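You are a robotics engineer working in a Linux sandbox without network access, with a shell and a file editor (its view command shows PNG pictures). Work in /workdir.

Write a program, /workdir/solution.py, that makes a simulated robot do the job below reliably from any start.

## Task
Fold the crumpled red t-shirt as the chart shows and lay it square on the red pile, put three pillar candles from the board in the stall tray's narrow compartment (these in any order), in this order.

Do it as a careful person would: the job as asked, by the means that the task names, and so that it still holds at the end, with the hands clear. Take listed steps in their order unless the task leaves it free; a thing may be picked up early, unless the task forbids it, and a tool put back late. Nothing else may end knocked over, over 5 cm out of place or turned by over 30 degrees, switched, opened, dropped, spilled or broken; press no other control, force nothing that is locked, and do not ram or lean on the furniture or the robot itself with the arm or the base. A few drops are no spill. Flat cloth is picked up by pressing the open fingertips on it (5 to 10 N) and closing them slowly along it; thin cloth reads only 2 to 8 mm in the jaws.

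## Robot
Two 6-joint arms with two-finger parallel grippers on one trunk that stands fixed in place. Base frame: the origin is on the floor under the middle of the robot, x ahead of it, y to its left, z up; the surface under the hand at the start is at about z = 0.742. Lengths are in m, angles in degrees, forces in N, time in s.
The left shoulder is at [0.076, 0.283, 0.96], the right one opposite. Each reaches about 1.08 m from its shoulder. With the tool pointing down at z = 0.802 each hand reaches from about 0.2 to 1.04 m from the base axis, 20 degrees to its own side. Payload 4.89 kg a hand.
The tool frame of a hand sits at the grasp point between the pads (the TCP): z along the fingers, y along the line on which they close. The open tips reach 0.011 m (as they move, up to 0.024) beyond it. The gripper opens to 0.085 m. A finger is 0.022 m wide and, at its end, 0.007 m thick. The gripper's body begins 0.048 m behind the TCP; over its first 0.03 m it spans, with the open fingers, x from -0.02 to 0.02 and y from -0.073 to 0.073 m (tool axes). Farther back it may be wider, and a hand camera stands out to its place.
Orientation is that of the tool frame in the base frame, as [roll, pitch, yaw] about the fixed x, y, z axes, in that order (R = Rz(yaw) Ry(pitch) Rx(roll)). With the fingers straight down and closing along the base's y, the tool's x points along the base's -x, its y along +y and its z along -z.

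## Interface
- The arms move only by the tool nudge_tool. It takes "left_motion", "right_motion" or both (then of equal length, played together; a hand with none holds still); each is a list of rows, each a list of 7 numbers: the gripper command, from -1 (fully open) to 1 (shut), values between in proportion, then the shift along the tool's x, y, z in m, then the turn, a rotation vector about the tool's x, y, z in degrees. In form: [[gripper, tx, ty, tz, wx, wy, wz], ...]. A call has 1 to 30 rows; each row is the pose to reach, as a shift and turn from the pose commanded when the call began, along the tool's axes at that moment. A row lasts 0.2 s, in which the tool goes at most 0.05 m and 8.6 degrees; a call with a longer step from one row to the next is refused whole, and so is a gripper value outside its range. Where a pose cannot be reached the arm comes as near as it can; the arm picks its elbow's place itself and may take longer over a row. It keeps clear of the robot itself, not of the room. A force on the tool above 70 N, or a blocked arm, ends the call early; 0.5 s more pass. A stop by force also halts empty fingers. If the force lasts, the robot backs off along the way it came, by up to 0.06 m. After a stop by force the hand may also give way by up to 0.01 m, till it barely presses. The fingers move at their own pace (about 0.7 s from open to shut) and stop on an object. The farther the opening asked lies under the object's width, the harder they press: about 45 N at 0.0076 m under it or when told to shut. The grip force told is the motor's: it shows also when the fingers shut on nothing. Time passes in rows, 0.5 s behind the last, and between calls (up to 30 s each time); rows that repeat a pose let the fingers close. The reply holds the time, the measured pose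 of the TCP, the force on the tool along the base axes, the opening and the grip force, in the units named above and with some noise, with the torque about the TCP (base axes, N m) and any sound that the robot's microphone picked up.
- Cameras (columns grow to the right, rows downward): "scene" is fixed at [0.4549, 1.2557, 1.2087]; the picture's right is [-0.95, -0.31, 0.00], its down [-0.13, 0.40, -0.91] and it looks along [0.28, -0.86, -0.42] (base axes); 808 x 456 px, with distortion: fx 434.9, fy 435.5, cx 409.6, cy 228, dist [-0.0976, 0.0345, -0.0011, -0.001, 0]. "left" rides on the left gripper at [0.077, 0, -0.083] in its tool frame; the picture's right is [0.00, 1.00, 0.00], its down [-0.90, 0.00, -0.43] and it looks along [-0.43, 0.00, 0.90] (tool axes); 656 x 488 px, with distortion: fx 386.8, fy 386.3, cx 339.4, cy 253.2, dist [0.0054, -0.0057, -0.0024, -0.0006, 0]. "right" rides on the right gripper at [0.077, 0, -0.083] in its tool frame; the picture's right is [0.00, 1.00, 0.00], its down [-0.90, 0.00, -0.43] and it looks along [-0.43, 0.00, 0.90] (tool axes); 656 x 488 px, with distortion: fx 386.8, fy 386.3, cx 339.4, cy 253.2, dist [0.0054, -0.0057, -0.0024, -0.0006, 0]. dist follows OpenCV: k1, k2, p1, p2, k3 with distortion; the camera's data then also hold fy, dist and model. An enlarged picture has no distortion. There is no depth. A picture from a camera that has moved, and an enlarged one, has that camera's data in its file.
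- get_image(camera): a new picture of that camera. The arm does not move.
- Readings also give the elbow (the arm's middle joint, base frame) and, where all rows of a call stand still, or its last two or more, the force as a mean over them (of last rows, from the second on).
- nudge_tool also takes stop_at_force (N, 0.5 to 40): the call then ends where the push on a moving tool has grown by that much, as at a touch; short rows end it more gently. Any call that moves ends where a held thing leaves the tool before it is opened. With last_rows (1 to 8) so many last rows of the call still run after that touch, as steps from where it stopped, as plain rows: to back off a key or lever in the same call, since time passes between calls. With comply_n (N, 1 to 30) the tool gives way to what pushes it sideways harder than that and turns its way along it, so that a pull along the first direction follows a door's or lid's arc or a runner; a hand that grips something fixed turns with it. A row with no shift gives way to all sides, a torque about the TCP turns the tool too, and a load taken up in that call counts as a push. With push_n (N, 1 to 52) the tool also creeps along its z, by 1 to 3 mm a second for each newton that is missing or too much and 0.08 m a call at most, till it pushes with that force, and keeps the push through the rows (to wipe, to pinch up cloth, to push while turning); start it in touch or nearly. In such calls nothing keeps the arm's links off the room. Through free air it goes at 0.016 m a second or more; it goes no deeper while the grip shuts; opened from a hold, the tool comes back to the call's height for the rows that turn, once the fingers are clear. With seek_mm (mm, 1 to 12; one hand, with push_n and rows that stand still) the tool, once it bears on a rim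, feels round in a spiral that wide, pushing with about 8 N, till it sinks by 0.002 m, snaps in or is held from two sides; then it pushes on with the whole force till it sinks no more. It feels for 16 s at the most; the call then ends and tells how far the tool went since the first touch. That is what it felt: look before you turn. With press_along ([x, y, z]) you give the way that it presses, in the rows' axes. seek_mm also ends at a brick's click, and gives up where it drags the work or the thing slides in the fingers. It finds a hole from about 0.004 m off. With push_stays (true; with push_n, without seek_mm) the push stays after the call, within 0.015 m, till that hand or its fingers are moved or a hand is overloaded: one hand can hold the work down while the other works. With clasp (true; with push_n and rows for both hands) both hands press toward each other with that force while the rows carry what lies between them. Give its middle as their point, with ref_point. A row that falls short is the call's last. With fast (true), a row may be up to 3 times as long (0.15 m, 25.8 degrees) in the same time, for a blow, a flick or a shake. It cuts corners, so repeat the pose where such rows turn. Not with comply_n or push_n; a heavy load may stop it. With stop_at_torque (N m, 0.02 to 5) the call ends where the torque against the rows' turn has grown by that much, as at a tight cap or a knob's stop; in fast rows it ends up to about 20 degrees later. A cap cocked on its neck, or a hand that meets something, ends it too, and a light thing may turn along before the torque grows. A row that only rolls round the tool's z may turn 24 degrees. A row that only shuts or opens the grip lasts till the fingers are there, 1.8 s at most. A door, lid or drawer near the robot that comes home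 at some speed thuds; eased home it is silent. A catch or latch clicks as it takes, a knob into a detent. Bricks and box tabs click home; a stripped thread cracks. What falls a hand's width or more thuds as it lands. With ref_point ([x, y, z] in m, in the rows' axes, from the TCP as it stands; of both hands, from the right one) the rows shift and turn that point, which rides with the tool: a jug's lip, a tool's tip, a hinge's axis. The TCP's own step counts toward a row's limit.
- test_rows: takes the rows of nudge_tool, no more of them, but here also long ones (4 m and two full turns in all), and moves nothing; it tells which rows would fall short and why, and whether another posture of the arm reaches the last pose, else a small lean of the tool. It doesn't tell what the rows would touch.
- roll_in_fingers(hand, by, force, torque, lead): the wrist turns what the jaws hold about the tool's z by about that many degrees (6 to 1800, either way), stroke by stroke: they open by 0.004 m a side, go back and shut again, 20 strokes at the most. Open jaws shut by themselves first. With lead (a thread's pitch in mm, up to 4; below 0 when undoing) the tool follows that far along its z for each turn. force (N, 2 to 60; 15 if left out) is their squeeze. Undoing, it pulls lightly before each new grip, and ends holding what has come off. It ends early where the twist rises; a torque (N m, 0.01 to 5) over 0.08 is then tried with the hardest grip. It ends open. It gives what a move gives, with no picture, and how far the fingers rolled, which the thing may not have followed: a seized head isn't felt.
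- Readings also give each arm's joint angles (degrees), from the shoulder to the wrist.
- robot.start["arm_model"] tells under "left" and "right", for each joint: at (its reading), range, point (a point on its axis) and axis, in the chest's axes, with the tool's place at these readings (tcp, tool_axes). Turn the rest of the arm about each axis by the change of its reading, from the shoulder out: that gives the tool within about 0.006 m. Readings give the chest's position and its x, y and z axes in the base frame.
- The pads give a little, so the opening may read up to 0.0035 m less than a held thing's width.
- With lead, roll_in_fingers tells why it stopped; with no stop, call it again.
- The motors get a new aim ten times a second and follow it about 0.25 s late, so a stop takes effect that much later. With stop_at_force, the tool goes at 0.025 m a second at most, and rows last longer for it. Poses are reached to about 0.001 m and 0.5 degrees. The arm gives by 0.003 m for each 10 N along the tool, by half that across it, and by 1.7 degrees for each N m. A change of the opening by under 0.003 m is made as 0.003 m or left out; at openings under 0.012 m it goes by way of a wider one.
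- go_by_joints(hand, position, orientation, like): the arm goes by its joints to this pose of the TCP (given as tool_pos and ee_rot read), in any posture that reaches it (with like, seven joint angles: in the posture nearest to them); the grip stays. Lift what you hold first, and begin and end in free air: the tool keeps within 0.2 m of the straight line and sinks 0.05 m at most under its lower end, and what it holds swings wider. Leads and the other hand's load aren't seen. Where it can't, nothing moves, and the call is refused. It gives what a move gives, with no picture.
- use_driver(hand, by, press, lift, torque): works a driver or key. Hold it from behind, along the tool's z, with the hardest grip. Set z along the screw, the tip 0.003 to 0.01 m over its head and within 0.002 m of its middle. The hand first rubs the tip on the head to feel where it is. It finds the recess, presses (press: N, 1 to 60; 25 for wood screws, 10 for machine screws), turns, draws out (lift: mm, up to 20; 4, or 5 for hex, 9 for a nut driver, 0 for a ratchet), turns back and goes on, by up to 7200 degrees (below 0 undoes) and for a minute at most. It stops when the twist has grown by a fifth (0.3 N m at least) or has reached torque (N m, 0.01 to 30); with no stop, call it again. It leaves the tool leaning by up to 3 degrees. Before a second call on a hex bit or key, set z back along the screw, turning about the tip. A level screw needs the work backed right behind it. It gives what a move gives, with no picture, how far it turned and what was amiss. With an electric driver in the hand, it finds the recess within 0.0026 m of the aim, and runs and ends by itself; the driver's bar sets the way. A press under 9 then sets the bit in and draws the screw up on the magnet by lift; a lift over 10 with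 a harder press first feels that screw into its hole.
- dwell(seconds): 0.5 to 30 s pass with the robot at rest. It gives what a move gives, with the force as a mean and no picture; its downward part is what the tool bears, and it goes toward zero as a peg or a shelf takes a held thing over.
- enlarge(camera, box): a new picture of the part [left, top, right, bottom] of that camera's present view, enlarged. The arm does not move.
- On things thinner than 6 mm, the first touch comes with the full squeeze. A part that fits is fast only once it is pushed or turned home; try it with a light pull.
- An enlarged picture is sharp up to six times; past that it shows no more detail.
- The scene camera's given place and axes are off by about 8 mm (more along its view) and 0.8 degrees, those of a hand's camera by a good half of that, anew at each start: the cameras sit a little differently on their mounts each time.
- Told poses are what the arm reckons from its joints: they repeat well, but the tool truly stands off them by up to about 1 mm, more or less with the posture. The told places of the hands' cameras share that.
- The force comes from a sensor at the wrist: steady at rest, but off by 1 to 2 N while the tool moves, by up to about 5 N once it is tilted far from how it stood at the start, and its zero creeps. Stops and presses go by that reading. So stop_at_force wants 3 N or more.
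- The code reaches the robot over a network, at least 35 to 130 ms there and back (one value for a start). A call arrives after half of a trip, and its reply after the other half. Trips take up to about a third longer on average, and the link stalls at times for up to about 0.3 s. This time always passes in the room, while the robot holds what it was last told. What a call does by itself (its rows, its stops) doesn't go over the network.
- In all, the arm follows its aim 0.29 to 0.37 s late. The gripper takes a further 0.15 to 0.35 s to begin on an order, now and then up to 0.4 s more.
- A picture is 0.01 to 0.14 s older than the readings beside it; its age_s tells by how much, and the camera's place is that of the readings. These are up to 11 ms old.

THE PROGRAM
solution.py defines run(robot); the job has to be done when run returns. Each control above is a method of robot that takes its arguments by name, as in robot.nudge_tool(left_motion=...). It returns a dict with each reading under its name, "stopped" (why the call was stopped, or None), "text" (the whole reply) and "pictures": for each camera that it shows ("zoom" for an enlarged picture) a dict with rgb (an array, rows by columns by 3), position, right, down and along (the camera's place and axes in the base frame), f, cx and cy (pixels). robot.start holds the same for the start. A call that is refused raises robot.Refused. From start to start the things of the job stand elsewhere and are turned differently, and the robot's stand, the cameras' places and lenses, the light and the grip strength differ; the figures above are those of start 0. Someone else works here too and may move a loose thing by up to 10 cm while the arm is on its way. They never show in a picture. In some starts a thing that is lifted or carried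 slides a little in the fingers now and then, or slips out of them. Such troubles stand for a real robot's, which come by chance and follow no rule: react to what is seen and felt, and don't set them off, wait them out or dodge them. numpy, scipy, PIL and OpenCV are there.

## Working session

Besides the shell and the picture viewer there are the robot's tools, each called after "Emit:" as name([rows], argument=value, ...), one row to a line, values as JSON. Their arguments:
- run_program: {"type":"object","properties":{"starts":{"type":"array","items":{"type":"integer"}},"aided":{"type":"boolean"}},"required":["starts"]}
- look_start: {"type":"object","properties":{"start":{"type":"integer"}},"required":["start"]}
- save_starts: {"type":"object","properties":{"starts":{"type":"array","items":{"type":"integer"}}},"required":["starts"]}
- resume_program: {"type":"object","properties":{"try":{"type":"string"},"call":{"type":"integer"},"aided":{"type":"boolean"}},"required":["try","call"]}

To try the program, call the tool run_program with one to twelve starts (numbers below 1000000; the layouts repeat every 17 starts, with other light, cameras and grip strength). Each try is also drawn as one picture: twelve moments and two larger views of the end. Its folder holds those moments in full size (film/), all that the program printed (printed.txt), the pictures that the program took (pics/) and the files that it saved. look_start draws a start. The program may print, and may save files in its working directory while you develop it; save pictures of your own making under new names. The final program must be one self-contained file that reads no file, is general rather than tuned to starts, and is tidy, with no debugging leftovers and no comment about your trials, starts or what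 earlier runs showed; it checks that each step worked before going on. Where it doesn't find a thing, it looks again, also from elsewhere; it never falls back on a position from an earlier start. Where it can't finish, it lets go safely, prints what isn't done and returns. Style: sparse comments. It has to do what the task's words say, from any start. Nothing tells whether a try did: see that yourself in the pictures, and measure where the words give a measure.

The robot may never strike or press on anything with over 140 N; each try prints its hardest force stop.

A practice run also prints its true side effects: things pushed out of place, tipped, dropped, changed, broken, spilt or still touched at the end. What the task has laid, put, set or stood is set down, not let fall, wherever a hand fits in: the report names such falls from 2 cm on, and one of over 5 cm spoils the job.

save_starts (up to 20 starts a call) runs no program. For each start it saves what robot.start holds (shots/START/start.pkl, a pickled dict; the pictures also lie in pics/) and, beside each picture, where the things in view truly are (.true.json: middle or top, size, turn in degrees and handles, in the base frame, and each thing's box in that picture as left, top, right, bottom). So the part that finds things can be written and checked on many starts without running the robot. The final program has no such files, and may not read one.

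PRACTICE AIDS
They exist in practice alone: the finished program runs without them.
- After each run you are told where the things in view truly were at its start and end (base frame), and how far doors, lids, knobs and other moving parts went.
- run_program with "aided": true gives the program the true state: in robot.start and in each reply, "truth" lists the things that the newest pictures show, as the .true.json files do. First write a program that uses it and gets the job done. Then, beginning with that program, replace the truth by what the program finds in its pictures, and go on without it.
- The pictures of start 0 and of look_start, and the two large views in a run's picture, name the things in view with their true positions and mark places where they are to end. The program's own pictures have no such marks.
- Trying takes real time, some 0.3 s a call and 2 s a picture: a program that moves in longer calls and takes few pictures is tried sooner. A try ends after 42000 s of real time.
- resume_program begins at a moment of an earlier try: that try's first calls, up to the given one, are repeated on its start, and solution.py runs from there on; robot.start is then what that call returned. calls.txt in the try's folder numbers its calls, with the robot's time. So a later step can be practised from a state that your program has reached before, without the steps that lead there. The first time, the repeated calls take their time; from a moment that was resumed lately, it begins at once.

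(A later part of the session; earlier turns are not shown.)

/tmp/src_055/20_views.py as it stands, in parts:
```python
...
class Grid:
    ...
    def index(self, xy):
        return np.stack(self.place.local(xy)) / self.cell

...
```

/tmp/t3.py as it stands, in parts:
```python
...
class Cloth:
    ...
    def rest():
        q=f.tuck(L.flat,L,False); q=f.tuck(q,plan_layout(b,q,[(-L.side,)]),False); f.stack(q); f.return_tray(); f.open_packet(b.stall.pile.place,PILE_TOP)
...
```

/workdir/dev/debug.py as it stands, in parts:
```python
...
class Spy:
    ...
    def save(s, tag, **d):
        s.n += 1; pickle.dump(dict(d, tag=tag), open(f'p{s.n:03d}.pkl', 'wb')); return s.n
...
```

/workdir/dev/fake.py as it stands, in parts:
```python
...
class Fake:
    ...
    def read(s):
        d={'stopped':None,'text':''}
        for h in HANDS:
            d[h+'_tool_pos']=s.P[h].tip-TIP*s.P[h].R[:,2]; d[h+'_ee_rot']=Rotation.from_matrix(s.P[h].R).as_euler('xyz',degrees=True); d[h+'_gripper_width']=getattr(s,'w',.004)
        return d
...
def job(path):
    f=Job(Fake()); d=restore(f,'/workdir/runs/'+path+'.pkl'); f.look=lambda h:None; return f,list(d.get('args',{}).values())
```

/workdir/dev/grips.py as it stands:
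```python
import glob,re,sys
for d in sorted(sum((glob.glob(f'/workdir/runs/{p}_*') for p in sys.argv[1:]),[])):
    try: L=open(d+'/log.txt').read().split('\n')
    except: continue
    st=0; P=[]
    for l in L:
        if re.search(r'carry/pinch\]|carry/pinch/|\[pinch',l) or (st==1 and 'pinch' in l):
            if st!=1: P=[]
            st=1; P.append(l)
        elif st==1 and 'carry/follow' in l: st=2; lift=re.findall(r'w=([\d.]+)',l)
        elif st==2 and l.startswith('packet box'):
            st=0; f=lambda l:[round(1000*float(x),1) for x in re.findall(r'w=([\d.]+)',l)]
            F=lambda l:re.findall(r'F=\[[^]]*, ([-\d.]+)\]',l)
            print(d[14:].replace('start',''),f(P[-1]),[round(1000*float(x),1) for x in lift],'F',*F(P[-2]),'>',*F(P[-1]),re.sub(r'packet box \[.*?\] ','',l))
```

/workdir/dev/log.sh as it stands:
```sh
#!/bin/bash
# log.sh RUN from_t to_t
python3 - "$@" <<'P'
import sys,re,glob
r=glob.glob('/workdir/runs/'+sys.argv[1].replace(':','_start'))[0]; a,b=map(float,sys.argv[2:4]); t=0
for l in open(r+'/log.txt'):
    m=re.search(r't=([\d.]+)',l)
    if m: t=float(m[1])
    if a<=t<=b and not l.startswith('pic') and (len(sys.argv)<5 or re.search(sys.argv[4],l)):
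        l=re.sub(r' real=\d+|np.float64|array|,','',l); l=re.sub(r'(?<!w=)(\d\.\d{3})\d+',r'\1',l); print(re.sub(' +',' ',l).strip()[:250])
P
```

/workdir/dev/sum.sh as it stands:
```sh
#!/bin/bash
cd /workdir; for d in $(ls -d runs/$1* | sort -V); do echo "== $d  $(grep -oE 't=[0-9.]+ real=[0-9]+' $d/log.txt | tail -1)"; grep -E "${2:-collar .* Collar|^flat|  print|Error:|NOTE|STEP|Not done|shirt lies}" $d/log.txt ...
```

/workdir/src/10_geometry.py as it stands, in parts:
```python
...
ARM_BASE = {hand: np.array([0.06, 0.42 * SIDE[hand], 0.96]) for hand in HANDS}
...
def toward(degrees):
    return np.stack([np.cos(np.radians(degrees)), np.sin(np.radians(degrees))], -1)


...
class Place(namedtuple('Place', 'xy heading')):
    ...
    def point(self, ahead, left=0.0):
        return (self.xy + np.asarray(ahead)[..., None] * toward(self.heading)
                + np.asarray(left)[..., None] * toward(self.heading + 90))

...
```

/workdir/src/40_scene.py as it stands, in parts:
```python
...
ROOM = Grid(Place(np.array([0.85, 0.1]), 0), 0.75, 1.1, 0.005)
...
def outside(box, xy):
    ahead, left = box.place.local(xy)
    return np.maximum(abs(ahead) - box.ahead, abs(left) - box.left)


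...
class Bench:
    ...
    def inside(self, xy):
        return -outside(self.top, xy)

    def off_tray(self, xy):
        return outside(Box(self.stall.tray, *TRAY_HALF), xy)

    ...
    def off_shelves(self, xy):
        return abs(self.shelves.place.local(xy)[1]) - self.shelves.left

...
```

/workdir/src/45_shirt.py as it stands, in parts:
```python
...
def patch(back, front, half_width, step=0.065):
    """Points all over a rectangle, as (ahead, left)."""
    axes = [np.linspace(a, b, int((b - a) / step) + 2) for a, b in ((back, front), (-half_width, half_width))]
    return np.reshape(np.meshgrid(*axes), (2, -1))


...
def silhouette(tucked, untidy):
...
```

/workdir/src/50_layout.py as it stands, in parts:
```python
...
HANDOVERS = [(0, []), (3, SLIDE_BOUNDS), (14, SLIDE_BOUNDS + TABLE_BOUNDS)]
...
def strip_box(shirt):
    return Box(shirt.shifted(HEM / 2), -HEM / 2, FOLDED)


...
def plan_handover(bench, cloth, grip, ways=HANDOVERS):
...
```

```bash
cd /workdir; W=160 dev/sum.sh 075 'STEP (unf|lay|tuck|stack|carry|open)|NOTE|^packet (box|patted)|Error:|shirt lies|Not done' | sed -E 's/Place\(.*//; s/call [0-9]+ //; s/STEP //; s/packet patted \[.*\]//; s/packet box//' | tr '\n' ';' | sed 's/==/\n==/g'
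```

```text
== runs/075_start255  t=735.6 real=6559;unfurl t=51.5;lay_out t=141.5 ;unfurl t=180.5 ;lay_out t=254.1 ;tuck t=292.1 -1 False ;tuck t=333.6 1 False ;stack t=374.3 ;carry t=377.1 0 ;NOTE the print is not on top ['place_shirt', 'traced', 'stack', 'packet', 'packet'] t=426.8;unfurl t=446.2;NOTE a pose was not reached ['place_shirt', 'fold_sides', 'spread', 'traced', 'unfurl', 'take_far_end', 'way_to_far_end', 'overlook', 'travel', 'move'] t=493.9;unfurl t=527.2;NOTE the cloth would not be pinched ['place_shirt', 'fold_sides', 'spread', 'traced', 'unfurl', 'take_far_end', 'pinch'] t=583.5;lay_out t=622.0 ;unfurl t=666.9 ;    job.attempt(job.place_shirt,12); print('NOTE SUCCESS t=%s'%SPY.last['time']);RuntimeError: time is up;
== runs/075_start256  t=752.8 real=6524;unfurl t=44.3;lay_out t=109.6 ;tuck t=145.1 -1 False ;tuck t=180.2 1 False ;stack t=210.5 ;carry t=229.3 0.047 ; [234 205] ext [247 220] at [-2  2] 2.9 out 10 print [-43  -4] -5 fault -5; high 31;NOTE SUCCESS t=294.5;open_packet t=310.2 0.047 ;unfurl t=351.1;lay_out t=427.4 ;tuck t=466.1 1 False ;tuck t=503.7 -1 False ;stack t=533.9 ;carry t=552.7 0.047 ; [234 201] ext [246 219] at [-1 -7] 1.2 out 11 print [-51   0] -5 fault -5; high 31;NOTE SUCCESS t=626.8;open_packet t=642.5 0.047 ;unfurl t=685.1;    job.attempt(job.place_shirt,12); print('NOTE SUCCESS t=%s'%SPY.last['time']);RuntimeError: time is up;
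== runs/075_start257  t=820.0 real=6580;unfurl t=43.3;lay_out t=110.3 ;tuck t=150.2 -1 False ;tuck t=184.7 1 False ;stack t=220.5 ;carry t=238.9 0.047 ; [234 220] ext [254 251] at [ -2 -13] 5.9 out 22 print [-54  21] -6 fault 26; high 32;NOTE the folded shirt is not neat and square on the pile ['place_shirt', 'traced', 'stack'] t=301.8;open_packet t=316.6 0.047 ;lay_out t=353.6 ;unfurl t=398.5 ;unfurl t=463.5;unfurl t=532.4;lay_out t=603.2 ;tuck t=639.5 -1 False ;tuck t=677.7 1 False ;stack t=712.7 ;carry t=732.8 0.047 ; [239 204] ext [253 226] at [0 9] -2.3 out 15 print [-60 -10] -2 fault 1; high 33;NOTE SUCCESS t=797.4;open_packet t=812.1 0.047 ;    job.attempt(job.place_shirt,12); print('NOTE SUCCESS t=%s'%SPY.last['time']);RuntimeError: time is up;
== runs/075_start259  t=775.6 real=6581;unfurl t=46.1;lay_out t=112.2 ;tuck t=162.7 1 False ;tuck t=199.8 -1 False ;stack t=233.0 ;carry t=250.8 0.047 ; [236 198] ext [248 218] at [-4  2] 0.7 out 14 print [-50   2] -3 fault -2; high 37;NOTE SUCCESS t=314.8;open_packet t=329.6 0.047 ;unfurl t=369.5;lay_out t=438.3 ;unfurl t=478.3 ;lay_out t=553.4 ;tuck t=589.6 1 False ;tuck t=632.8 -1 True ;tuck t=681.2 1 False ;stack t=716.6 ;carry t=734.6 0.047 ;    job.attempt(job.place_shirt,12); print('NOTE SUCCESS t=%s'%SPY.last['time']);RuntimeError: time is up;
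== runs/075_start260  t=812.0 real=6584;unfurl t=45.5;lay_out t=110.1 ;tuck t=162.2 -1 True ;tuck t=204.2 1 False ;stack t=237.6 ;carry t=259.9 0.047 ; [239 201] ext [257 211] at [ 0 -3] -0.4 out 14 print [-58   0] 0 fault -2; high 39;NOTE SUCCESS t=325.3;open_packet t=340.3 0.047 ;unfurl t=379.4;lay_out t=455.3 ;tuck t=497.0 -1 False ;tuck t=536.6 1 False ;stack t=569.0 ;carry t=589.6 0.047 ; [238 210] ext [252 234] at [-1 -6] 1.8 out 13 print [-56   3] -4 fault 9; high 36;NOTE the folded shirt is not neat and square on the pile ['place_shirt', 'traced', 'stack'] t=654.4;open_packet t=670.6 0.047 ;unfurl t=710.5;unfurl t=775.4;    job.attempt(job.place_shirt,12); print('NOTE SUCCESS t=%s'%SPY.last['time']);RuntimeError: time is up;
== runs/075_start263  t=732.4 real=6595;unfurl t=50.0;lay_out t=115.5 ;unfurl t=155.4 ;lay_out t=227.6 ;tuck t=273.9 -1 False ;tuck t=320.2 1 False ;stack t=365.7 ;carry t=369.7 0 ; [238 204] ext [260 229] at [  -3 -529] 1.0 out 17 print [-52   1] -2 fault 4;carry t=434.2 0.047 ; [237 209] ext [249 227] at [-7 -9] 1.5 out 10 print [-62   8] -6 fault 2; high 29;NOTE the folded shirt is not neat and square on the pile ['place_shirt', 'traced', 'stack'] t=500.8;open_packet t=517.7 0.047 ;unfurl t=564.0;unfurl t=649.8;unfurl t=714.8;    job.attempt(job.place_shirt,12); print('NOTE SUCCESS t=%s'%SPY.last['time']);RuntimeError: time is up;
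== runs/075_start264  t=755.1 real=6590;unfurl t=43.1;lay_out t=111.7 ;tuck t=153.7 -1 True ;tuck t=196.2 1 False ;stack t=232.5 ;carry t=236.1 0.047 ; [231 200] ext [249 212] at [-3 -2] 0.1 out 15 print [-47  -8] -5 fault -1; high 42;NOTE SUCCESS t=301.4;open_packet t=301.4 0.047 ;unfurl t=342.5;unfurl t=418.0;unfurl t=484.9;lay_out t=552.1 ;NOTE stopped in row 4 (right hand): the held thing left the tool; the commanded pose is now the measured one ['place_shirt', 'fold_sides', 'spread', 'traced', ';unfurl t=597.1;unfurl t=658.7;lay_out t=724.2 ;    job.attempt(job.place_shirt,12); print('NOTE SUCCESS t=%s'%SPY.last['time']);RuntimeError: time is up;
== runs/075_start266  t=834.9 real=6589;unfurl t=44.2;lay_out t=106.4 ;lay_out t=138.0 ;tuck t=175.6 1 False ;tuck t=216.4 -1 False ;stack t=245.9 ;carry t=263.2 0.047 ; [228 192] ext [245 202] at [ 0 -1] 1.6 out 14 print [-53   5] -1 fault -2; high 39;NOTE SUCCESS t=329.2;open_packet t=343.4 0.047 ;unfurl t=383.6;lay_out t=450.4 ;unfurl t=489.6 ;lay_out t=554.8 ;tuck t=592.3 -1 False ;tuck t=628.1 1 False ;stack t=656.0 ;carry t=675.2 0.047 ; [240 218] ext [246 251] at [ -2 -10] -2.9 out 19 print [-51   7] 0 fault 26; high 35;NOTE the folded shirt is not neat and square on the pile ['place_shirt', 'traced', 'stack'] t=737.6;open_packet t=752.2 0.047 ;unfurl t=793.1;    job.attempt(job.place_shirt,12); print('NOTE SUCCESS t=%s'%SPY.last['time']);RuntimeError: time is up;
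== runs/075_start268  t=741.5 real=6590;unfurl t=43.6;lay_out t=107.6 ;tuck t=155.2 -1 True ;tuck t=189.9 1 False ;stack t=215.3 ;carry t=239.0 0.047 ; [231 193] ext [248 207] at [ 2 -1] -0.5 out 14 print [-52  -6] 1 fault -2; high 35;NOTE SUCCESS t=303.1;open_packet t=322.1 0.047 ;unfurl t=363.0;unfurl t=438.7;unfurl t=522.1;unfurl t=592.1;lay_out t=663.8 ;tuck t=698.8 -1 False ;tuck t=730.9 1 False ;    job.attempt(job.place_shirt,12); print('NOTE SUCCESS t=%s'%SPY.last['time']);RuntimeError: time is up;
== runs/075_start269  t=782.8 real=6545;unfurl t=43.8;lay_out t=109.7 ;tuck t=164.8 -1 False ;tuck t=203.2 1 False ;stack t=232.2 ;carry t=251.1 0.047 ; [239 213] ext [257 231] at [ 3 10] 2.1 out 15 print [-56  -5] 1 fault 6; high 32;NOTE the folded shirt is not neat and square on the pile ['place_shirt', 'traced', 'stack'] t=318.8;open_packet t=332.8 0.047 ;unfurl t=372.4;lay_out t=451.0 ;tuck t=501.8 -1 False ;tuck t=537.1 1 False ;stack t=567.1 ;carry t=586.7 0.047 ; [237 193] ext [251 207] at [-1 -3] 3.8 out 11 print [-49  -3] -5 fault -4; high 32;NOTE SUCCESS t=653.0;open_packet t=666.4 0.047 ;unfurl t=705.4;lay_out t=773.4 ;    job.attempt(job.place_shirt,12); print('NOTE SUCCESS t=%s'%SPY.last['time']);RuntimeError: time is up;
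== runs/075_start270  t=730.2 real=6587;unfurl t=44.1;lay_out t=115.2 ;tuck t=152.7 -1 True ;tuck t=195.5 1 False ;tuck t=223.3 -1 True ;tuck t=262.8 1 False ;stack t=289.9 ;carry t=293.8 0.047 ; [235 204] ext [252 226] at [ 1 -2] 3.6 out 14 print [-59  -6] -4 fault 1; high 32;NOTE the folded shirt is not neat and square on the pile ['place_shirt', 'traced', 'stack'] t=363.1;open_packet t=363.1 0.047 ;unfurl t=402.1;lay_out t=473.0 ;unfurl t=473.0;unfurl t=536.2;lay_out t=609.0 ;NOTE stopped in row 5 (right hand): the held thing left the tool; the commanded pose is now the measured one ['place_shirt', 'fold_sides', 'spread', 'traced', ';unfurl t=659.4;unfurl t=723.3;    job.attempt(job.place_shirt,12); print('NOTE SUCCESS t=%s'%SPY.last['time']);RuntimeError: time is up;
== runs/075_start271  t=800.6 real=6572;unfurl t=43.4;lay_out t=108.5 ;tuck t=143.9 1 False ;tuck t=178.6 -1 False ;stack t=205.8 ;carry t=230.1 0.047 ; [231 198] ext [249 207] at [-1  1] 0.8 out 15 print [-44   0] 0 fault -1; high 41;NOTE SUCCESS t=294.6;open_packet t=313.0 0.047 ;unfurl t=353.2;lay_out t=414.7 ;unfurl t=450.7 ;lay_out t=518.2 ;tuck t=555.6 -1 False ;tuck t=589.5 1 False ;stack t=616.1 ;carry t=637.7 0.047 ; [235 202] ext [250 212] at [-1 -1] 1.2 out 12 print [-54  -2] -4 fault -4; high 34;NOTE SUCCESS t=700.6;open_packet t=720.7 0.047 ;unfurl t=762.6;    job.attempt(job.place_shirt,12); print('NOTE SUCCESS t=%s'%SPY.last['time']);RuntimeError: time is up;
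```

```bash
cd /workdir && ASP=1 python3 dev/sheet.py 075 5 320 '^top '
```

```text
(no output)
```

View /tmp/a.png

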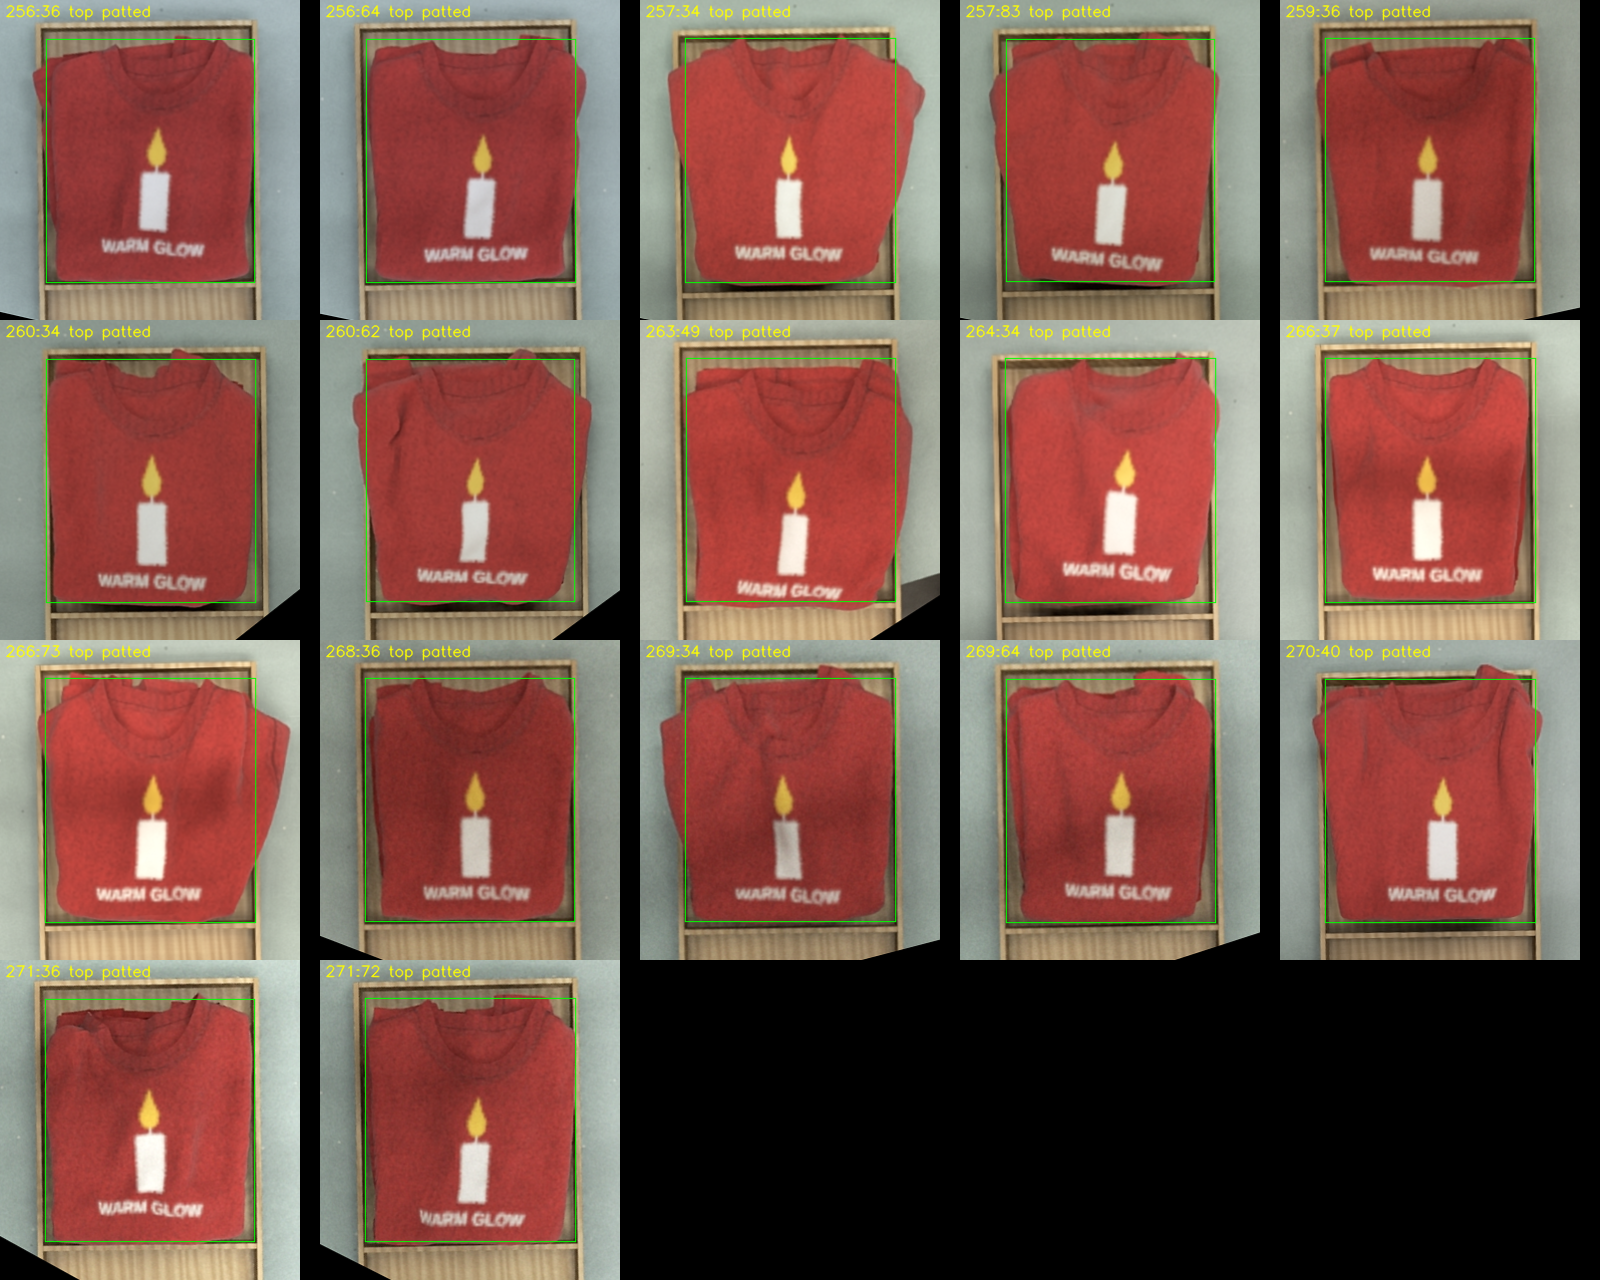

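```bash
cd /workdir && python3 dev/grips.py 075; dev/log.sh 075:255 370 600 | cut -c1-230 | head -120
```

```text
075_256 [5.0, 7.6] [4.3, 6.9] F 5.72 3.78 > 9.72 10.41 ext [247 220] at [-2  2] 2.9 out 10 print [-43  -4] -5 fault -5
075_256 [7.9, 7.6] [6.9, 7.3] F 6.05 5.99 > 9.74 10.18 ext [246 219] at [-1 -7] 1.2 out 11 print [-51   0] -5 fault -5
075_257 [7.6, 7.2] [4.3, 6.1] F 4.15 2.91 > 9.76 9.96 ext [254 251] at [ -2 -13] 5.9 out 22 print [-54  21] -6 fault 26
075_257 [6.5, 6.8] [4.3, 6.5] F 4.78 4.3 > 9.83 9.92 ext [253 226] at [0 9] -2.3 out 15 print [-60 -10] -2 fault 1
075_259 [6.3, 7.0] [5.9, 4.8] F 6.07 3.39 > 9.85 10.13 ext [248 218] at [-4  2] 0.7 out 14 print [-50   2] -3 fault -2
075_260 [7.3, 6.8] [6.8, 5.9] F 5.17 3.27 > 9.7 10.17 ext [257 211] at [ 0 -3] -0.4 out 14 print [-58   0] 0 fault -2
075_260 [6.8, 4.4] [4.8, 4.0] F 4.09 3.9 > 9.85 10.03 ext [252 234] at [-1 -6] 1.8 out 13 print [-56   3] -4 fault 9
075_263 [7.3, 6.8] [6.8, 5.9] F 4.38 3.62 > 9.83 10.67 ext [260 229] at [  -3 -529] 1.0 out 17 print [-52   1] -2 fault 4
075_263 [8.4, 6.8] [7.9, 5.9] F 4.18 4.78 > 10.16 10.55 ext [249 227] at [-7 -9] 1.5 out 10 print [-62   8] -6 fault 2
075_264 [7.5, 7.5] [3.5, 7.2] F 2.54 3.37 > 9.73 10.1 ext [249 212] at [-3 -2] 0.1 out 15 print [-47  -8] -5 fault -1
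075_266 [8.0, 7.2] [7.6, 6.8] F 3.63 3.56 > 9.77 10.43 ext [245 202] at [ 0 -1] 1.6 out 14 print [-53   5] -1 fault -2
075_266 [6.8, 6.4] [6.0, 3.2] F 4.9 3.13 > 9.64 10.02 ext [246 251] at [ -2 -10] -2.9 out 19 print [-51   7] 0 fault 26
075_268 [8.0, 8.4] [7.6, 6.4] F 4.86 4.2 > 9.89 10.24 ext [248 207] at [ 2 -1] -0.5 out 14 print [-52  -6] 1 fault -2
075_269 [3.6, 7.1] [3.6, 6.9] F 5.45 3.63 > 9.66 10.12 ext [257 231] at [ 3 10] 2.1 out 15 print [-56  -5] 1 fault 6
075_269 [7.1, 7.6] [6.0, 6.9] F 5.03 3.27 > 9.67 10.1 ext [251 207] at [-1 -3] 3.8 out 11 print [-49  -3] -5 fault -4
075_270 [8.0, 8.0] [7.1, 7.1] F 3.81 3.72 > 9.96 10.22 ext [252 226] at [ 1 -2] 3.6 out 14 print [-59  -6] -4 fault 1
075_271 [5.9, 6.4] [4.8, 3.9] F 6.13 3.89 > 9.73 10.09 ext [249 207] at [-1  1] 0.8 out 15 print [-44   0] 0 fault -1
075_271 [8.7, 7.3] [7.6, 6.7] F 5.63 3.54 > 9.97 10.05 ext [250 212] at [-1 -1] 1.2 out 12 print [-54  -2] -4 fault -4
[see_cloth/overlook/travel] t=373.0 l: p=[0.659 0.330 1.242] F=[-1.2 -0.1 0.0] w=0.0851 r: p=[0.370 -0.480 1.173] F=[-0.4 0.0 -0.1] w=0.0851
[see_cloth/overlook/travel] t=374.3 l: p=[0.758 0.318 1.233] F=[-0.6 0.0 0.2] w=0.0851 r: p=[0.370 -0.479 1.174] F=[-0.3 0.0 -0.2] w=0.0851
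collar 41.1 None
flat (([0.967 0.281]) -11) [-1 1] [] q80 0.007 max 0.008 off [-0.008 -0.006] -2.3 ext [-0.004 -0.493 0.094 -0.097] [1 1]
print [-0.165 -0.001] -0.2 915
creases 0.025
STEP stack call 114 t=374.3 Place(xy=([0.967 0.281]) heading=(-10.806))
[see_stall/overlook/travel] t=377.1 l: p=[0.768 0.682 1.200] F=[-0.7 0.1 -0.1] w=0.0851 r: p=[0.370 -0.480 1.173] F=[-0.5 0.0 -0.1] w=0.0851
STEP carry call 116 t=377.1 0 Place(xy=([0.726 0.327]) heading=(-10.806)) Place(xy=([0.636 0.154]) heading=(-40.954))
route l: yaw -101 leans [0 0 0 10 10 10 10 10 22 32 41 41 32] r: yaw 79 leans [20 20 28 32 30 30 30 30 36 42 50 50 42]
[carry/pinch/travel] t=387.0 l: p=[0.737 0.383 0.832] F=[0.3 -0.1 0.2] w=0.0464 r: p=[0.716 0.262 0.837] F=[-0.8 -1.0 -1.0] w=0.0464
[carry/pinch/follow] t=389.0 l: p=[0.736 0.383 0.772] F=[0.1 0.2 -0.2] w=0.0464 r: p=[0.712 0.263 0.773] F=[-0.2 -0.7 -0.5] w=0.0464
[stack/carry/pinch] t=390.3 l: p=[0.737 0.383 0.766] F=[-1.06 -0.06 6.13] w=0.0471 r: p=[0.713 0.266 0.767] F=[-0.39 -1.66 2.73] w=0.0467
[stack/carry/pinch] t=399.6 l: p=[0.738 0.383 0.769] F=[0.57 -0.03 9.79] w=0.0084 r: p=[0.714 0.267 0.769] F=[-1.1 -1.1 9.7] w=0.0065
[stack/carry/follow] t=402.6 l: p=[0.736 0.384 1.110] F=[-0.5 0.1 -1.0] w=0.0072 r: p=[0.707 0.267 1.104] F=[0.4 -0.4 -1.2] w=0.0057
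[stack/carry/follow] t=406.6 l: p=[0.783 0.107 1.063] F=[-1.0 -0.1 -0.2] w=0.0072 r: p=[0.698 0.008 1.062] F=[0.7 0.3 -1.6] w=0.0034
[stack/carry/follow] t=414.2 l: p=[0.658 0.215 0.886] F=[-0.4 -1.0 0.0] w=0.0072 r: p=[0.572 0.117 0.884] F=[1.9 0.3 -0.8] w=0.0034
[stack/carry/follow] t=418.9 l: p=[0.584 0.278 0.776] F=[-0.7 -0.9 0.6] w=0.0072 r: p=[0.500 0.180 0.773] F=[2.1 1.6 -0.3] w=0.0034
[stack/carry/release] t=421.8 l: p=[0.563 0.297 0.891] F=[0.0 0.0 0.1] w=0.0201 r: p=[0.479 0.198 0.889] F=[1.4 0.4 -1.2] w=0.0198
[stack/overlook/travel] t=426.8 l: p=[0.685 0.130 1.141] F=[-0.9 -0.2 0.3] w=0.0851 r: p=[0.371 -0.48 1.173] F=[0.0 0.2 -0.1] w=0.0851
collar 28.3 None
film 41 packet
NOTE the print is not on top ['place_shirt' 'traced' 'stack' 'packet' 'packet'] t=426.8
[see_cloth/overlook/travel] t=443.8 l: p=[0.559 0.188 1.241] F=[-1.4 0.3 -0.6] w=0.0851 r: p=[0.369 -0.479 1.174] F=[-0.1 0.1 0.1] w=0.0851
[see_cloth/overlook/travel] t=446.2 l: p=[0.698 0.127 1.243] F=[-0.5 -0.2 0.4] w=0.0851 r: p=[0.369 -0.479 1.173] F=[-0.2 0.2 0.2] w=0.0851
collar 30.1 None
STEP unfurl call 131 t=446.2
route l: yaw -83 leans [0 0 0 14 14 14 14]
[trail/pinch/travel] t=450.0 l: p=[0.598 0.282 0.824] F=[-0.1 -0.2 -0.3] w=0.0395 r: p=[0.37 -0.479 1.173] F=[0.2 -0.1 0.2] w=0.0399
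[unfurl/trail/pinch] t=453.4 l: p=[0.599 0.283 0.767] F=[-0.4 0.4 2.5] w=0.0399 stopped in row 13 (left hand): the force on the tool changed by as much as was asked; the commanded pose now lies on the row's line as far along as t
[unfurl/trail/pinch] t=454.7 l: p=[0.599 0.283 0.767] F=[-0.73 0.6 4.15] w=0.0399
[unfurl/trail/pinch] t=456.8 l: p=[0.599 0.283 0.769] F=[-1.36 -0.33 5.53] w=0.0065
[unfurl/trail/follow] t=462.2 l: p=[0.501 0.268 1.442] F=[0.1 -0.1 -1.6] w=0.0061
[unfurl/trail/follow] t=468.3 l: p=[0.828 0.596 1.112] F=[0.4 -0.8 -0.5] w=0.0061
[way_to_far_end/overlook/travel] t=472.8 r: p=[0.571 0.304 1.056] F=[0.0 -0.6 -0.5] w=0.0851
route l: yaw 0 leans [40 0 0 0 0]
[take_far_end/sweep/travel] t=477.9 l: p=[0.817 0.592 1.439] F=[0.1 -0.3 -0.8] w=0.0061 r: p=[0.371 -0.480 1.171] F=[-0.2 0.5 -0.3] w=0.0851
[take_far_end/sweep/follow] t=484.7 l: p=[0.810 0.568 1.042] F=[0.1 -0.3 -0.8] w=0.0061
[take_far_end/sweep/follow] t=485.6 l: p=[0.834 0.591 1.025] F=[0.2 0.1 -0.8] w=0.0061
[way_to_far_end/overlook/travel] t=490.1 r: p=[0.57 0.305 1.058] F=[-0.2 -0.8 -0.4] w=0.0851
collar 59.0 None
[way_to_far_end/overlook/travel] t=491.6 r: p=[0.666 0.325 1.025] F=[0.2 0.0 -1.3] w=0.0851
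collar 32.2 None
[way_to_far_end/overlook/travel] t=492.8 r: p=[0.685 0.349 1.019] F=[0.1 -0.8 -1.4] w=0.0847 right hand out of reach approached as far as the arm can: row 1 (row 1: joint 3 at its end (1 is at the shoulder); short by 0.012 m and 0
[way_to_far_end/overlook/travel] t=493.9
NOTE a pose was not reached ['place_shirt' 'fold_sides' 'spread' 'traced' 'unfurl' 'take_far_end' 'way_to_far_end' 'overlook' 'travel' 'move'] t=493.9
route l: yaw 0 leans [40 45 32 14 14]
[lay_aside/sweep/travel] t=499.6 l: p=[0.819 0.592 1.439] F=[0.9 -0.8 -0.9] w=0.0061 r: p=[0.371 -0.480 1.175] F=[0.2 0.3 0.0] w=0.0851
[lay_aside/sweep/follow] t=506.4 l: p=[0.703 0.348 0.885] F=[-0.2 0.0 -0.2] w=0.0057
[lay_aside/sweep/follow] t=507.7 l: p=[0.652 0.423 0.804] F=[0.2 -1.2 0.4] w=0.0057
[let_go/let_go] t=510.5 l: p=[0.652 0.422 0.923] F=[-0.6 0.3 -0.2] w=0.0308
[see_cloth/overlook/travel] t=525.9 l: p=[0.660 0.311 1.241] F=[-1.0 0.9 0.1] w=0.0851 r: p=[0.370 -0.480 1.174] F=[-0.2 0.4 -0.1] w=0.0851
[see_cloth/overlook/travel] t=527.2 l: p=[0.760 0.292 1.234] F=[0.1 0.0 0.0] w=0.0851 r: p=[0.370 -0.480 1.173] F=[-0.4 0.3 0.2] w=0.0847
collar 41.4 None
STEP unfurl call 156 t=527.2
route l: yaw -245 leans [0 0 14 45 45 32 14]
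[trail/pinch/travel] t=532.5 l: p=[0.834 0.155 0.825] F=[-0.3 0.1 0.3] w=0.0395 r: p=[0.370 -0.479 1.174] F=[-0.5 0.1 0.3] w=0.0399
[unfurl/trail/pinch] t=536.0 l: p=[0.832 0.156 0.765] F=[-0.5 -0.2 2.0] w=0.0395 stopped in row 13 (left hand): the force on the tool changed by as much as was asked; the commanded pose now lies on the row's line as far along as t
[unfurl/trail/pinch] t=537.2 l: p=[0.832 0.156 0.764] F=[-0.64 -0.05 4.52] w=0.0399
[unfurl/trail/pinch] t=538.9 l: p=[0.832 0.156 0.766] F=[0.51 0.43 5.95] w=0.0042
[unfurl/trail/follow] t=543.4 l: p=[0.813 0.127 1.435] F=[0.8 -0.4 -0.8] w=0.0034
[unfurl/trail/follow] t=549.3 l: p=[0.785 0.580 1.112] F=[-0.1 -1.0 -0.9] w=0.0034
[way_to_far_end/overlook/travel] t=554.5 r: p=[0.708 0.201 1.045] F=[0.1 -0.1 -0.6] w=0.0847
collar 38.0 None
route r: yaw 66 leans [40 40]
[take_far_end/pinch/travel] t=557.5 r: p=[0.782 0.304 0.82] F=[-0.3 -0.7 -1.7] w=0.0395
[unfurl/take_far_end/pinch] t=560.8 r: p=[0.783 0.303 0.764] F=[-0.2 -0.5 -0.4] w=0.0395 stopped in row 13 (right hand): the force on the tool changed by as much as was asked; the commanded pose now lies on the row's line as far a
[unfurl/take_far_end/pinch] t=562.1 r: p=[0.784 0.305 0.764] F=[-1.06 -1.99 1.88] w=0.0399
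[unfurl/take_far_end/pinch] t=564.0 r: p=[0.785 0.306 0.765] F=[-1.83 -2.81 5.35] w=0.0015
[unfurl/take_far_end/pinch] t=566.7 r: p=[0.784 0.307 0.789] F=[-0.3 -0.7 -2.1] w=0.0475
[unfurl/take_far_end/pinch] t=568.8 r: p=[0.784 0.304 0.763] F=[-0.1 -0.5 -0.8] w=0.0475 stopped in row 7 (right hand): the force on the tool changed by as much as was asked; the commanded pose now lies on the row's line as far al
[unfurl/take_far_end/pinch] t=570.1 r: p=[0.785 0.306 0.763] F=[-0.92 -2.79 2.71] w=0.0479
[unfurl/take_far_end/pinch] t=572.4 r: p=[0.784 0.308 0.765] F=[-3.69 0.24 5.96] w=0.0019
[unfurl/take_far_end/pinch] t=575.1 r: p=[0.785 0.307 0.790] F=[-0.2 -0.9 -2.5] w=0.0562
[unfurl/take_far_end/pinch] t=577.2 r: p=[0.784 0.304 0.762] F=[0.2 -1.3 -0.8] w=0.0562 stopped in row 7 (right hand): the force on the tool changed by as much as was asked; the commanded pose now lies on the row's line as far alo
[unfurl/take_far_end/pinch] t=578.5 r: p=[0.785 0.307 0.762] F=[-1.22 -3.38 3.2] w=0.0566
[unfurl/take_far_end/pinch] t=581.0 r: p=[0.785 0.308 0.765] F=[-1.74 -0.14 7.24] w=0.0019
[unfurl/take_far_end/pinch] t=583.5 r: p=[0.785 0.308 0.788] F=[-0.3 -0.3 -2.2] w=0.0638
NOTE the cloth would not be pinched ['place_shirt' 'fold_sides' 'spread' 'traced' 'unfurl' 'take_far_end' 'pinch'] t=583.5
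[let_go/let_go] t=585.6 r: p=[0.785 0.307 0.919] F=[-0.2 -0.2 -2.5] w=0.0851
route l: yaw -205 leans [36 50 36 14 14]
[lay_aside/sweep/travel] t=591.1 l: p=[0.777 0.578 1.440] F=[0.9 0.0 -1.1] w=0.0034 r: p=[0.367 -0.478 1.174] F=[-0.2 0.6 -0.4] w=0.0851
[lay_aside/sweep/follow] t=597.8 l: p=[0.684 0.368 0.857] F=[0.3 -0.7 -0.2] w=0.0034
[lay_aside/sweep/follow] t=599.1 l: p=[0.650 0.416 0.804] F=[0.6 -0.5 0.3] w=0.0034
```

```bash
cd /workdir && ASP=1 python3 dev/sheet.py '075_start25[57]' 10 190 ortho
```

```text
(no output)
```

View /tmp/a.png

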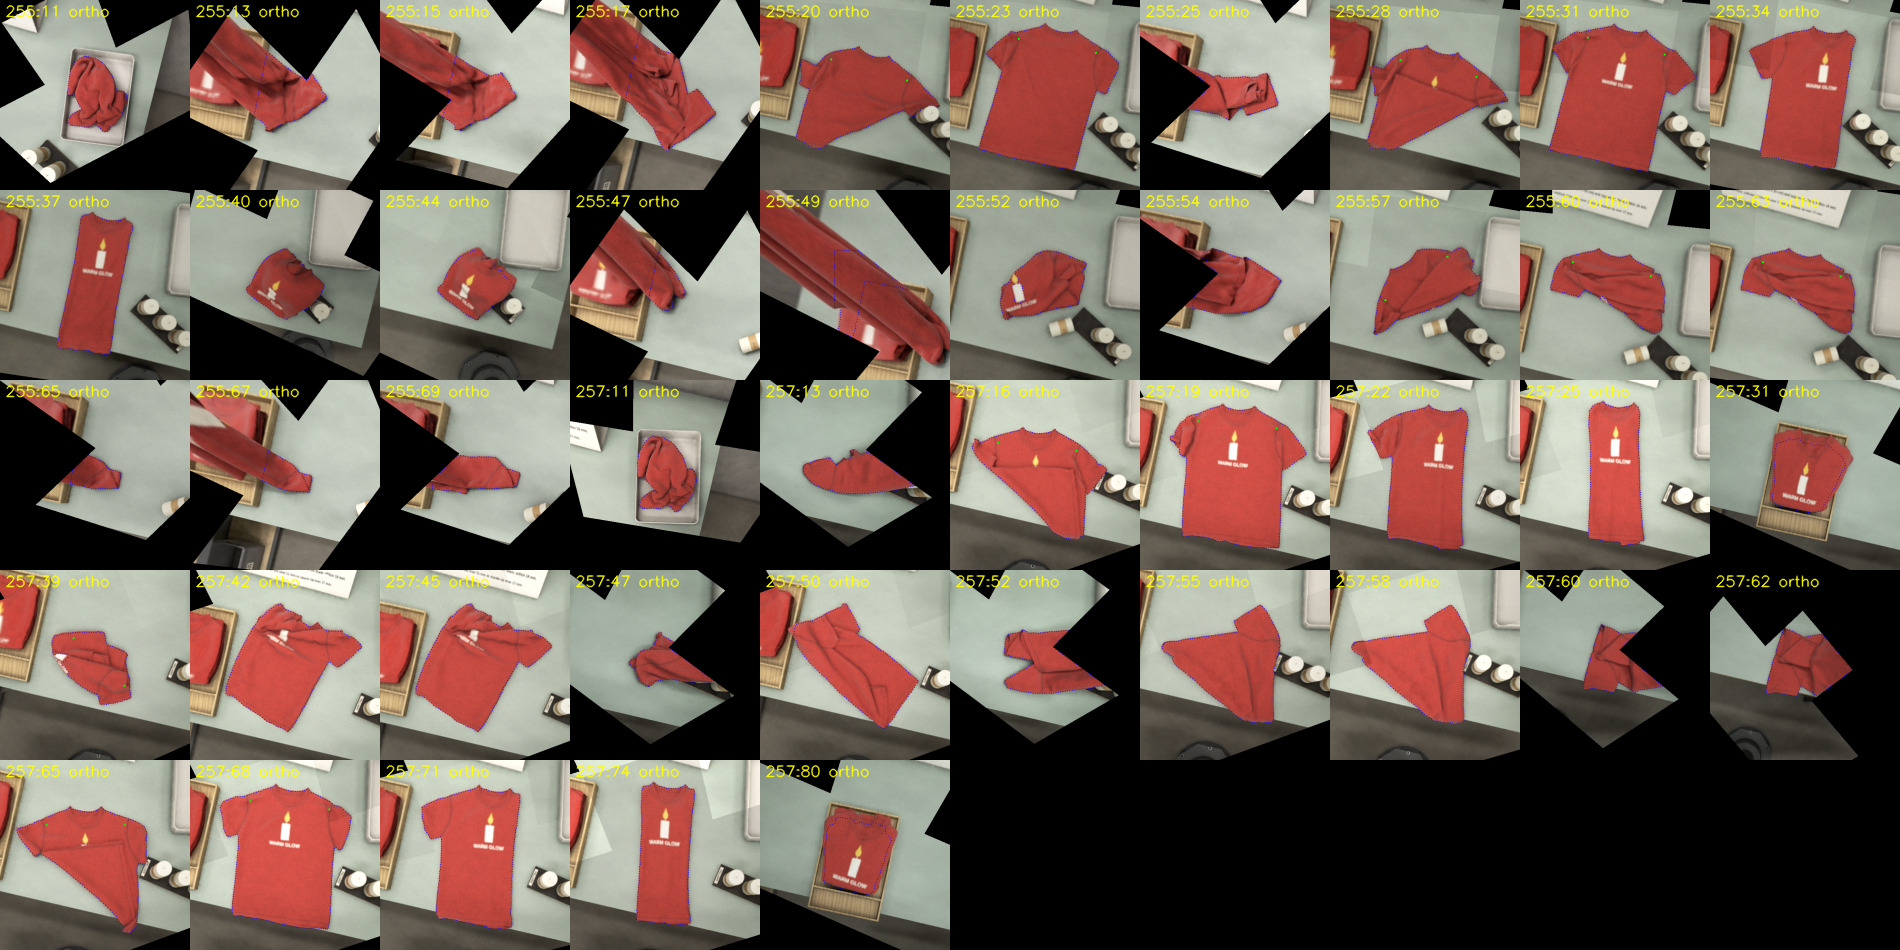

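```bash
cd /workdir && cat /tmp/m.py; sed -n 1,60p /tmp/t3.py; ls runs/075_start255/state*
```

```text
exec(open('/tmp/t3.py').read().split("if __name__")[0])
ims=[]
for k in map(int,sys.argv[1:]):
    f,_=job(ST[k]); b=f.bench
    h=b.heights-b.z; im=np.full(h.shape+(3,),60,np.uint8); im[b.inside(ROOM.xy)>0]=200
    im[(b.off_shelves(ROOM.xy)<0)&(b.inside(ROOM.xy)>0)]=170
    im[b.room<0]=(120,160,220); im[b.tall_room<0]=(30,30,160); im[b.off_tray(ROOM.xy)<0]=(200,160,90); im[outside(b.stall.pile,ROOM.xy)<0]=(200,60,60)
    S=2; im=cv2.resize(im,None,fx=S,fy=S,interpolation=0)
    def pts(P,c,r=1):
        for q in ROOM.index(np.reshape(P,(-1,2))).T: cv2.circle(im,(int(q[1]*S),int(q[0]*S)),r,c,-1)
    L=plan_layout(b); print(k,L)
    pts(L.flat.point(*np.concatenate([COLLAR,TRUNK,mirrored(SLEEVE)]).T),(255,0,0),2)
    q=after_tuck(L.flat,L.side,L.drags); L2=plan_layout(b,q,[(-L.side,)]); q2=after_tuck(q,L2.side,L2.drags)
    pts(q.point(*silhouette([L.side],[]).T),(0,150,0),2); pts(q2.point(*silhouette([1,-1],[]).T),(255,0,255),2)
    H=plan_handover(b,strip_box(q2),0); print(L2,H)
    if H.rest: pts(H.rest.point(*patch(-.12,.12,.1,.02)),(0,0,0))
    if H.tray: pts(H.tray.point(*patch(-.18,.18,.12,.03)),(150,90,0))
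    for hh in HANDS: pts(ARM_BASE[hh][:2],(0,255,0),6); pts(ARM_BASE[hh][:2]+.93*toward(np.arange(-90,90,2.)),(0,200,0))
    pts(b.shirt,(255,0,0),8)
    ims.append(im[::-1,::-1])
from PIL import Image; Image.fromarray(np.hstack(ims)).save('/tmp/a.png')
exec(open('/workdir/dev/fake.py').read())
import traceback
ST='071_start204/state21 068_start188/state21 067_start172/state21 066_start173/state21 070_start208/state21 071_start209/state21 071_start210/state27 066_start177/state21 071_start212/state21 066_start179/state21 070_start214/state21 070_start215/state21 071_start216/state21 070_start217/state21 071_start218/state21 071_start219/state21 071_start220/state21'.split()
class Cloth:
    def __init__(s,v,b,on_pile=0): s.b=b
    def packet(s,h): return Box(Place(s.b.shirt,h),.124,.105),-1
P=lambda p:(p.xy.round(2).tolist(),round(p.heading))
def guard(tag,fn):
    try: return fn()
    except (Setback,AssertionError) as e: print('   FAIL',tag,e,[x.name for x in traceback.extract_tb(e.__traceback__)][2:]); f.holding=set(); f.robot.P=dict(PARK); f.arms.reading=f.robot.read()
if __name__=='__main__' and 't3' in sys.argv[0]:
  for k in map(int,sys.argv[1:] or range(17)):
    f,_=job(ST[k]); b=f.bench; f.robot.w=.006; top=[0]
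    fo=f.follow
    def follow(*legs,**kw): top[0]=max(top[0],*(p.tip[2]-b.z for l in legs for p in l[-1].values())); fo(*legs,**kw)
    f.follow=follow
    f.see_stall=lambda beside=None: f.overlook(b.stall.tray.xy,.56,[(0,0)])
    L=plan_layout(b); print(k,'cost %.1f'%L.cost,P(L.flat),L.side,end=' ')
    def lay(): assert f.lay_out(Collar(L.flat,L.flat.point(-.06,[.14,-.14]),mirrored(np.array([SHOULDER]))),L.flat)
    guard('lay',lay)
    for u in (1,-1):
        H=plan_layout(b,None,[(-u,u)],True); top[0]=0; guard('high%d'%-u,lambda:f.tuck(L.flat,H,True)); print('| high',-u,'%.1f'%H.cost,np.round(L.flat.local(H.flat.xy),2),round(H.flat.heading-L.flat.heading),'top %.2f'%top[0],end=' ')
    print(flush=True)
    def rest():
        q=f.tuck(L.flat,L,False); q=f.tuck(q,plan_layout(b,q,[(-L.side,)]),False); f.stack(q); f.return_tray(); f.open_packet(b.stall.pile.place,PILE_TOP)
    guard('rest',rest)
runs/075_start255/state103.pkl
runs/075_start255/state114.pkl
runs/075_start255/state116.pkl
runs/075_start255/state131.pkl
runs/075_start255/state156.pkl
runs/075_start255/state186.pkl
runs/075_start255/state202.pkl
runs/075_start255/state21.pkl
runs/075_start255/state221.pkl
runs/075_start255/state40.pkl
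runs/075_start255/state48.pkl
runs/075_start255/state60.pkl
runs/075_start255/state72.pkl
runs/075_start255/state80.pkl
runs/075_start255/state92.pkl
```

```bash
cd /workdir && cat dev/fake.py && cat > /tmp/h.py <<'E'
exec(open('/tmp/t3.py').read().split("if __name__")[0])
ims=[]
for st in sys.argv[1:]:
    f,d=job(st); b=f.bench
    h=b.heights-b.z; im=np.full(h.shape+(3,),60,np.uint8); im[b.inside(ROOM.xy)>0]=200
    im[(b.off_shelves(ROOM.xy)<0)&(b.inside(ROOM.xy)>0)]=170
    im[b.room<0]=(120,160,220); im[b.tall_room<0]=(30,30,160); im[b.off_tray(ROOM.xy)<0]=(200,160,90); im[outside(b.stall.pile,ROOM.xy)<0]=(200,60,60)
    S=2; im=cv2.resize(im,None,fx=S,fy=S,interpolation=0)
    def pts(P,c,r=1):
        for q in ROOM.index(np.reshape(P,(-1,2))).T: cv2.circle(im,(int(q[1]*S),int(q[0]*S)),r,c,-1)
    q2=d['args'][0]
    pts(q2.point(*silhouette([1,-1],[]).T),(255,0,255),2)
    for w in HANDOVERS: print(plan_handover(b,strip_box(q2),0,[w]))
    H=plan_handover(b,strip_box(q2),0)
    if H.rest: pts(H.rest.point(*patch(-.12,.12,.1,.02)),(0,0,0))
    if H.tray: pts(H.tray.point(*patch(-.18,.18,.12,.03)),(150,90,0))
    for hh in HANDS: pts(ARM_BASE[hh][:2],(0,255,0),6); pts(ARM_BASE[hh][:2]+.93*toward(np.arange(-90,90,2.)),(0,200,0))
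    ims.append(im[::-1,::-1])
from PIL import Image; Image.fromarray(np.hstack(ims)).save('/tmp/a.png')
E
grep -h 'STEP stack' runs/075_start263/log.txt runs/073_start221/log.txt; python3 /tmp/h.py 075_start255/state114 073_start221/state$(grep -h 'STEP stack' runs/073_start221/log.txt | head -1 | awk '{print $4}')
```

```text
exec(open('/workdir/dev/load.py').read())
class Fake:
    class Refused(Exception): pass
    def __init__(s):
        s.P=dict(PARK); s.t=0; s.start=s.read()
    def read(s):
        d={'stopped':None,'text':''}
        for h in HANDS:
            d[h+'_tool_pos']=s.P[h].tip-TIP*s.P[h].R[:,2]; d[h+'_ee_rot']=Rotation.from_matrix(s.P[h].R).as_euler('xyz',degrees=True); d[h+'_gripper_width']=getattr(s,'w',.004)
        return d
    def nudge_tool(s,**kw):
        path=None
        for h in HANDS:
            if h+'_motion' in kw:
                rows=np.array(kw[h+'_motion']); p,R=s.P[h]; tcp=p-TIP*R[:,2]
                assert length(np.diff(np.vstack([[0,0,0],rows[:,1:4]]),axis=0)).max()<.05
                path=path or [dict(s.P) for _ in rows]
                for st,r in zip(path,rows):
                    R1=R@turned(r[4:]); st[h]=Pose(tcp+R@r[1:4]+TIP*R1[:,2],R1)
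        s.P=path[-1]; s.t+=.2*len(path)+.5
        m=slack(None,path).min()
        if m<-.004: st=path[slack(None,path).argmin()]; print('   SLACK %.3f'%m,[(st[h].tip.round(2),posture(h,st[h]).round(2),arm_shape(h,st[h])[1]) for h in HANDS],sys._getframe(2).f_code.co_name,sys._getframe(3).f_code.co_name)
        return s.read()
_route=best_route
def best_route(*a,**k):
    t0=time.time(); legs=_route(*a,**k)
    if 'V' in os.environ: print('  ',sys._getframe(2).f_code.co_name,'%.1fs'%(time.time()-t0),*[f"{h[0]}: {legs[1][-1][h].tip[:2].round(2)} yaw {bearing(legs[1][-1][h].R[:,1])-90:.0f} leans {[int(np.degrees(np.arccos(min(1,-l[-1][h].R[2,2])))+.5) for l in legs]}" for h in legs[0][0]])
    return legs
B=pickle.load(open('/tmp/benches.pkl','rb'))
def bench(k):
    b=Bench.__new__(Bench); b.__dict__=dict(B[k]); return b
exec('def _plain'+open('/workdir/dev/debug.py').read().split('def _plain')[1].split('import traceback')[0])
def job(path):
    f=Job(Fake()); d=restore(f,'/workdir/runs/'+path+'.pkl'); f.look=lambda h:None; return f,list(d.get('args',{}).values())
STEP stack call 115 t=365.7 Place(xy=array([0.871, 0.332]), heading=np.float64(-8.963186027871696))
STEP stack call 181 t=619.2 Place(xy=array([0.976, 0.315]), heading=np.float64(-7.224186797581985))
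STEP stack call 313 t=1053.7 Place(xy=array([0.973, 0.318]), heading=np.float64(-13.567394617980781))Traceback (most recent call last):
  File "/tmp/h.py", line 11, in <module>
    q2=d['args'][0]
       ~^^^^^^^^
TypeError: list indices must be integers or slices, not str
```

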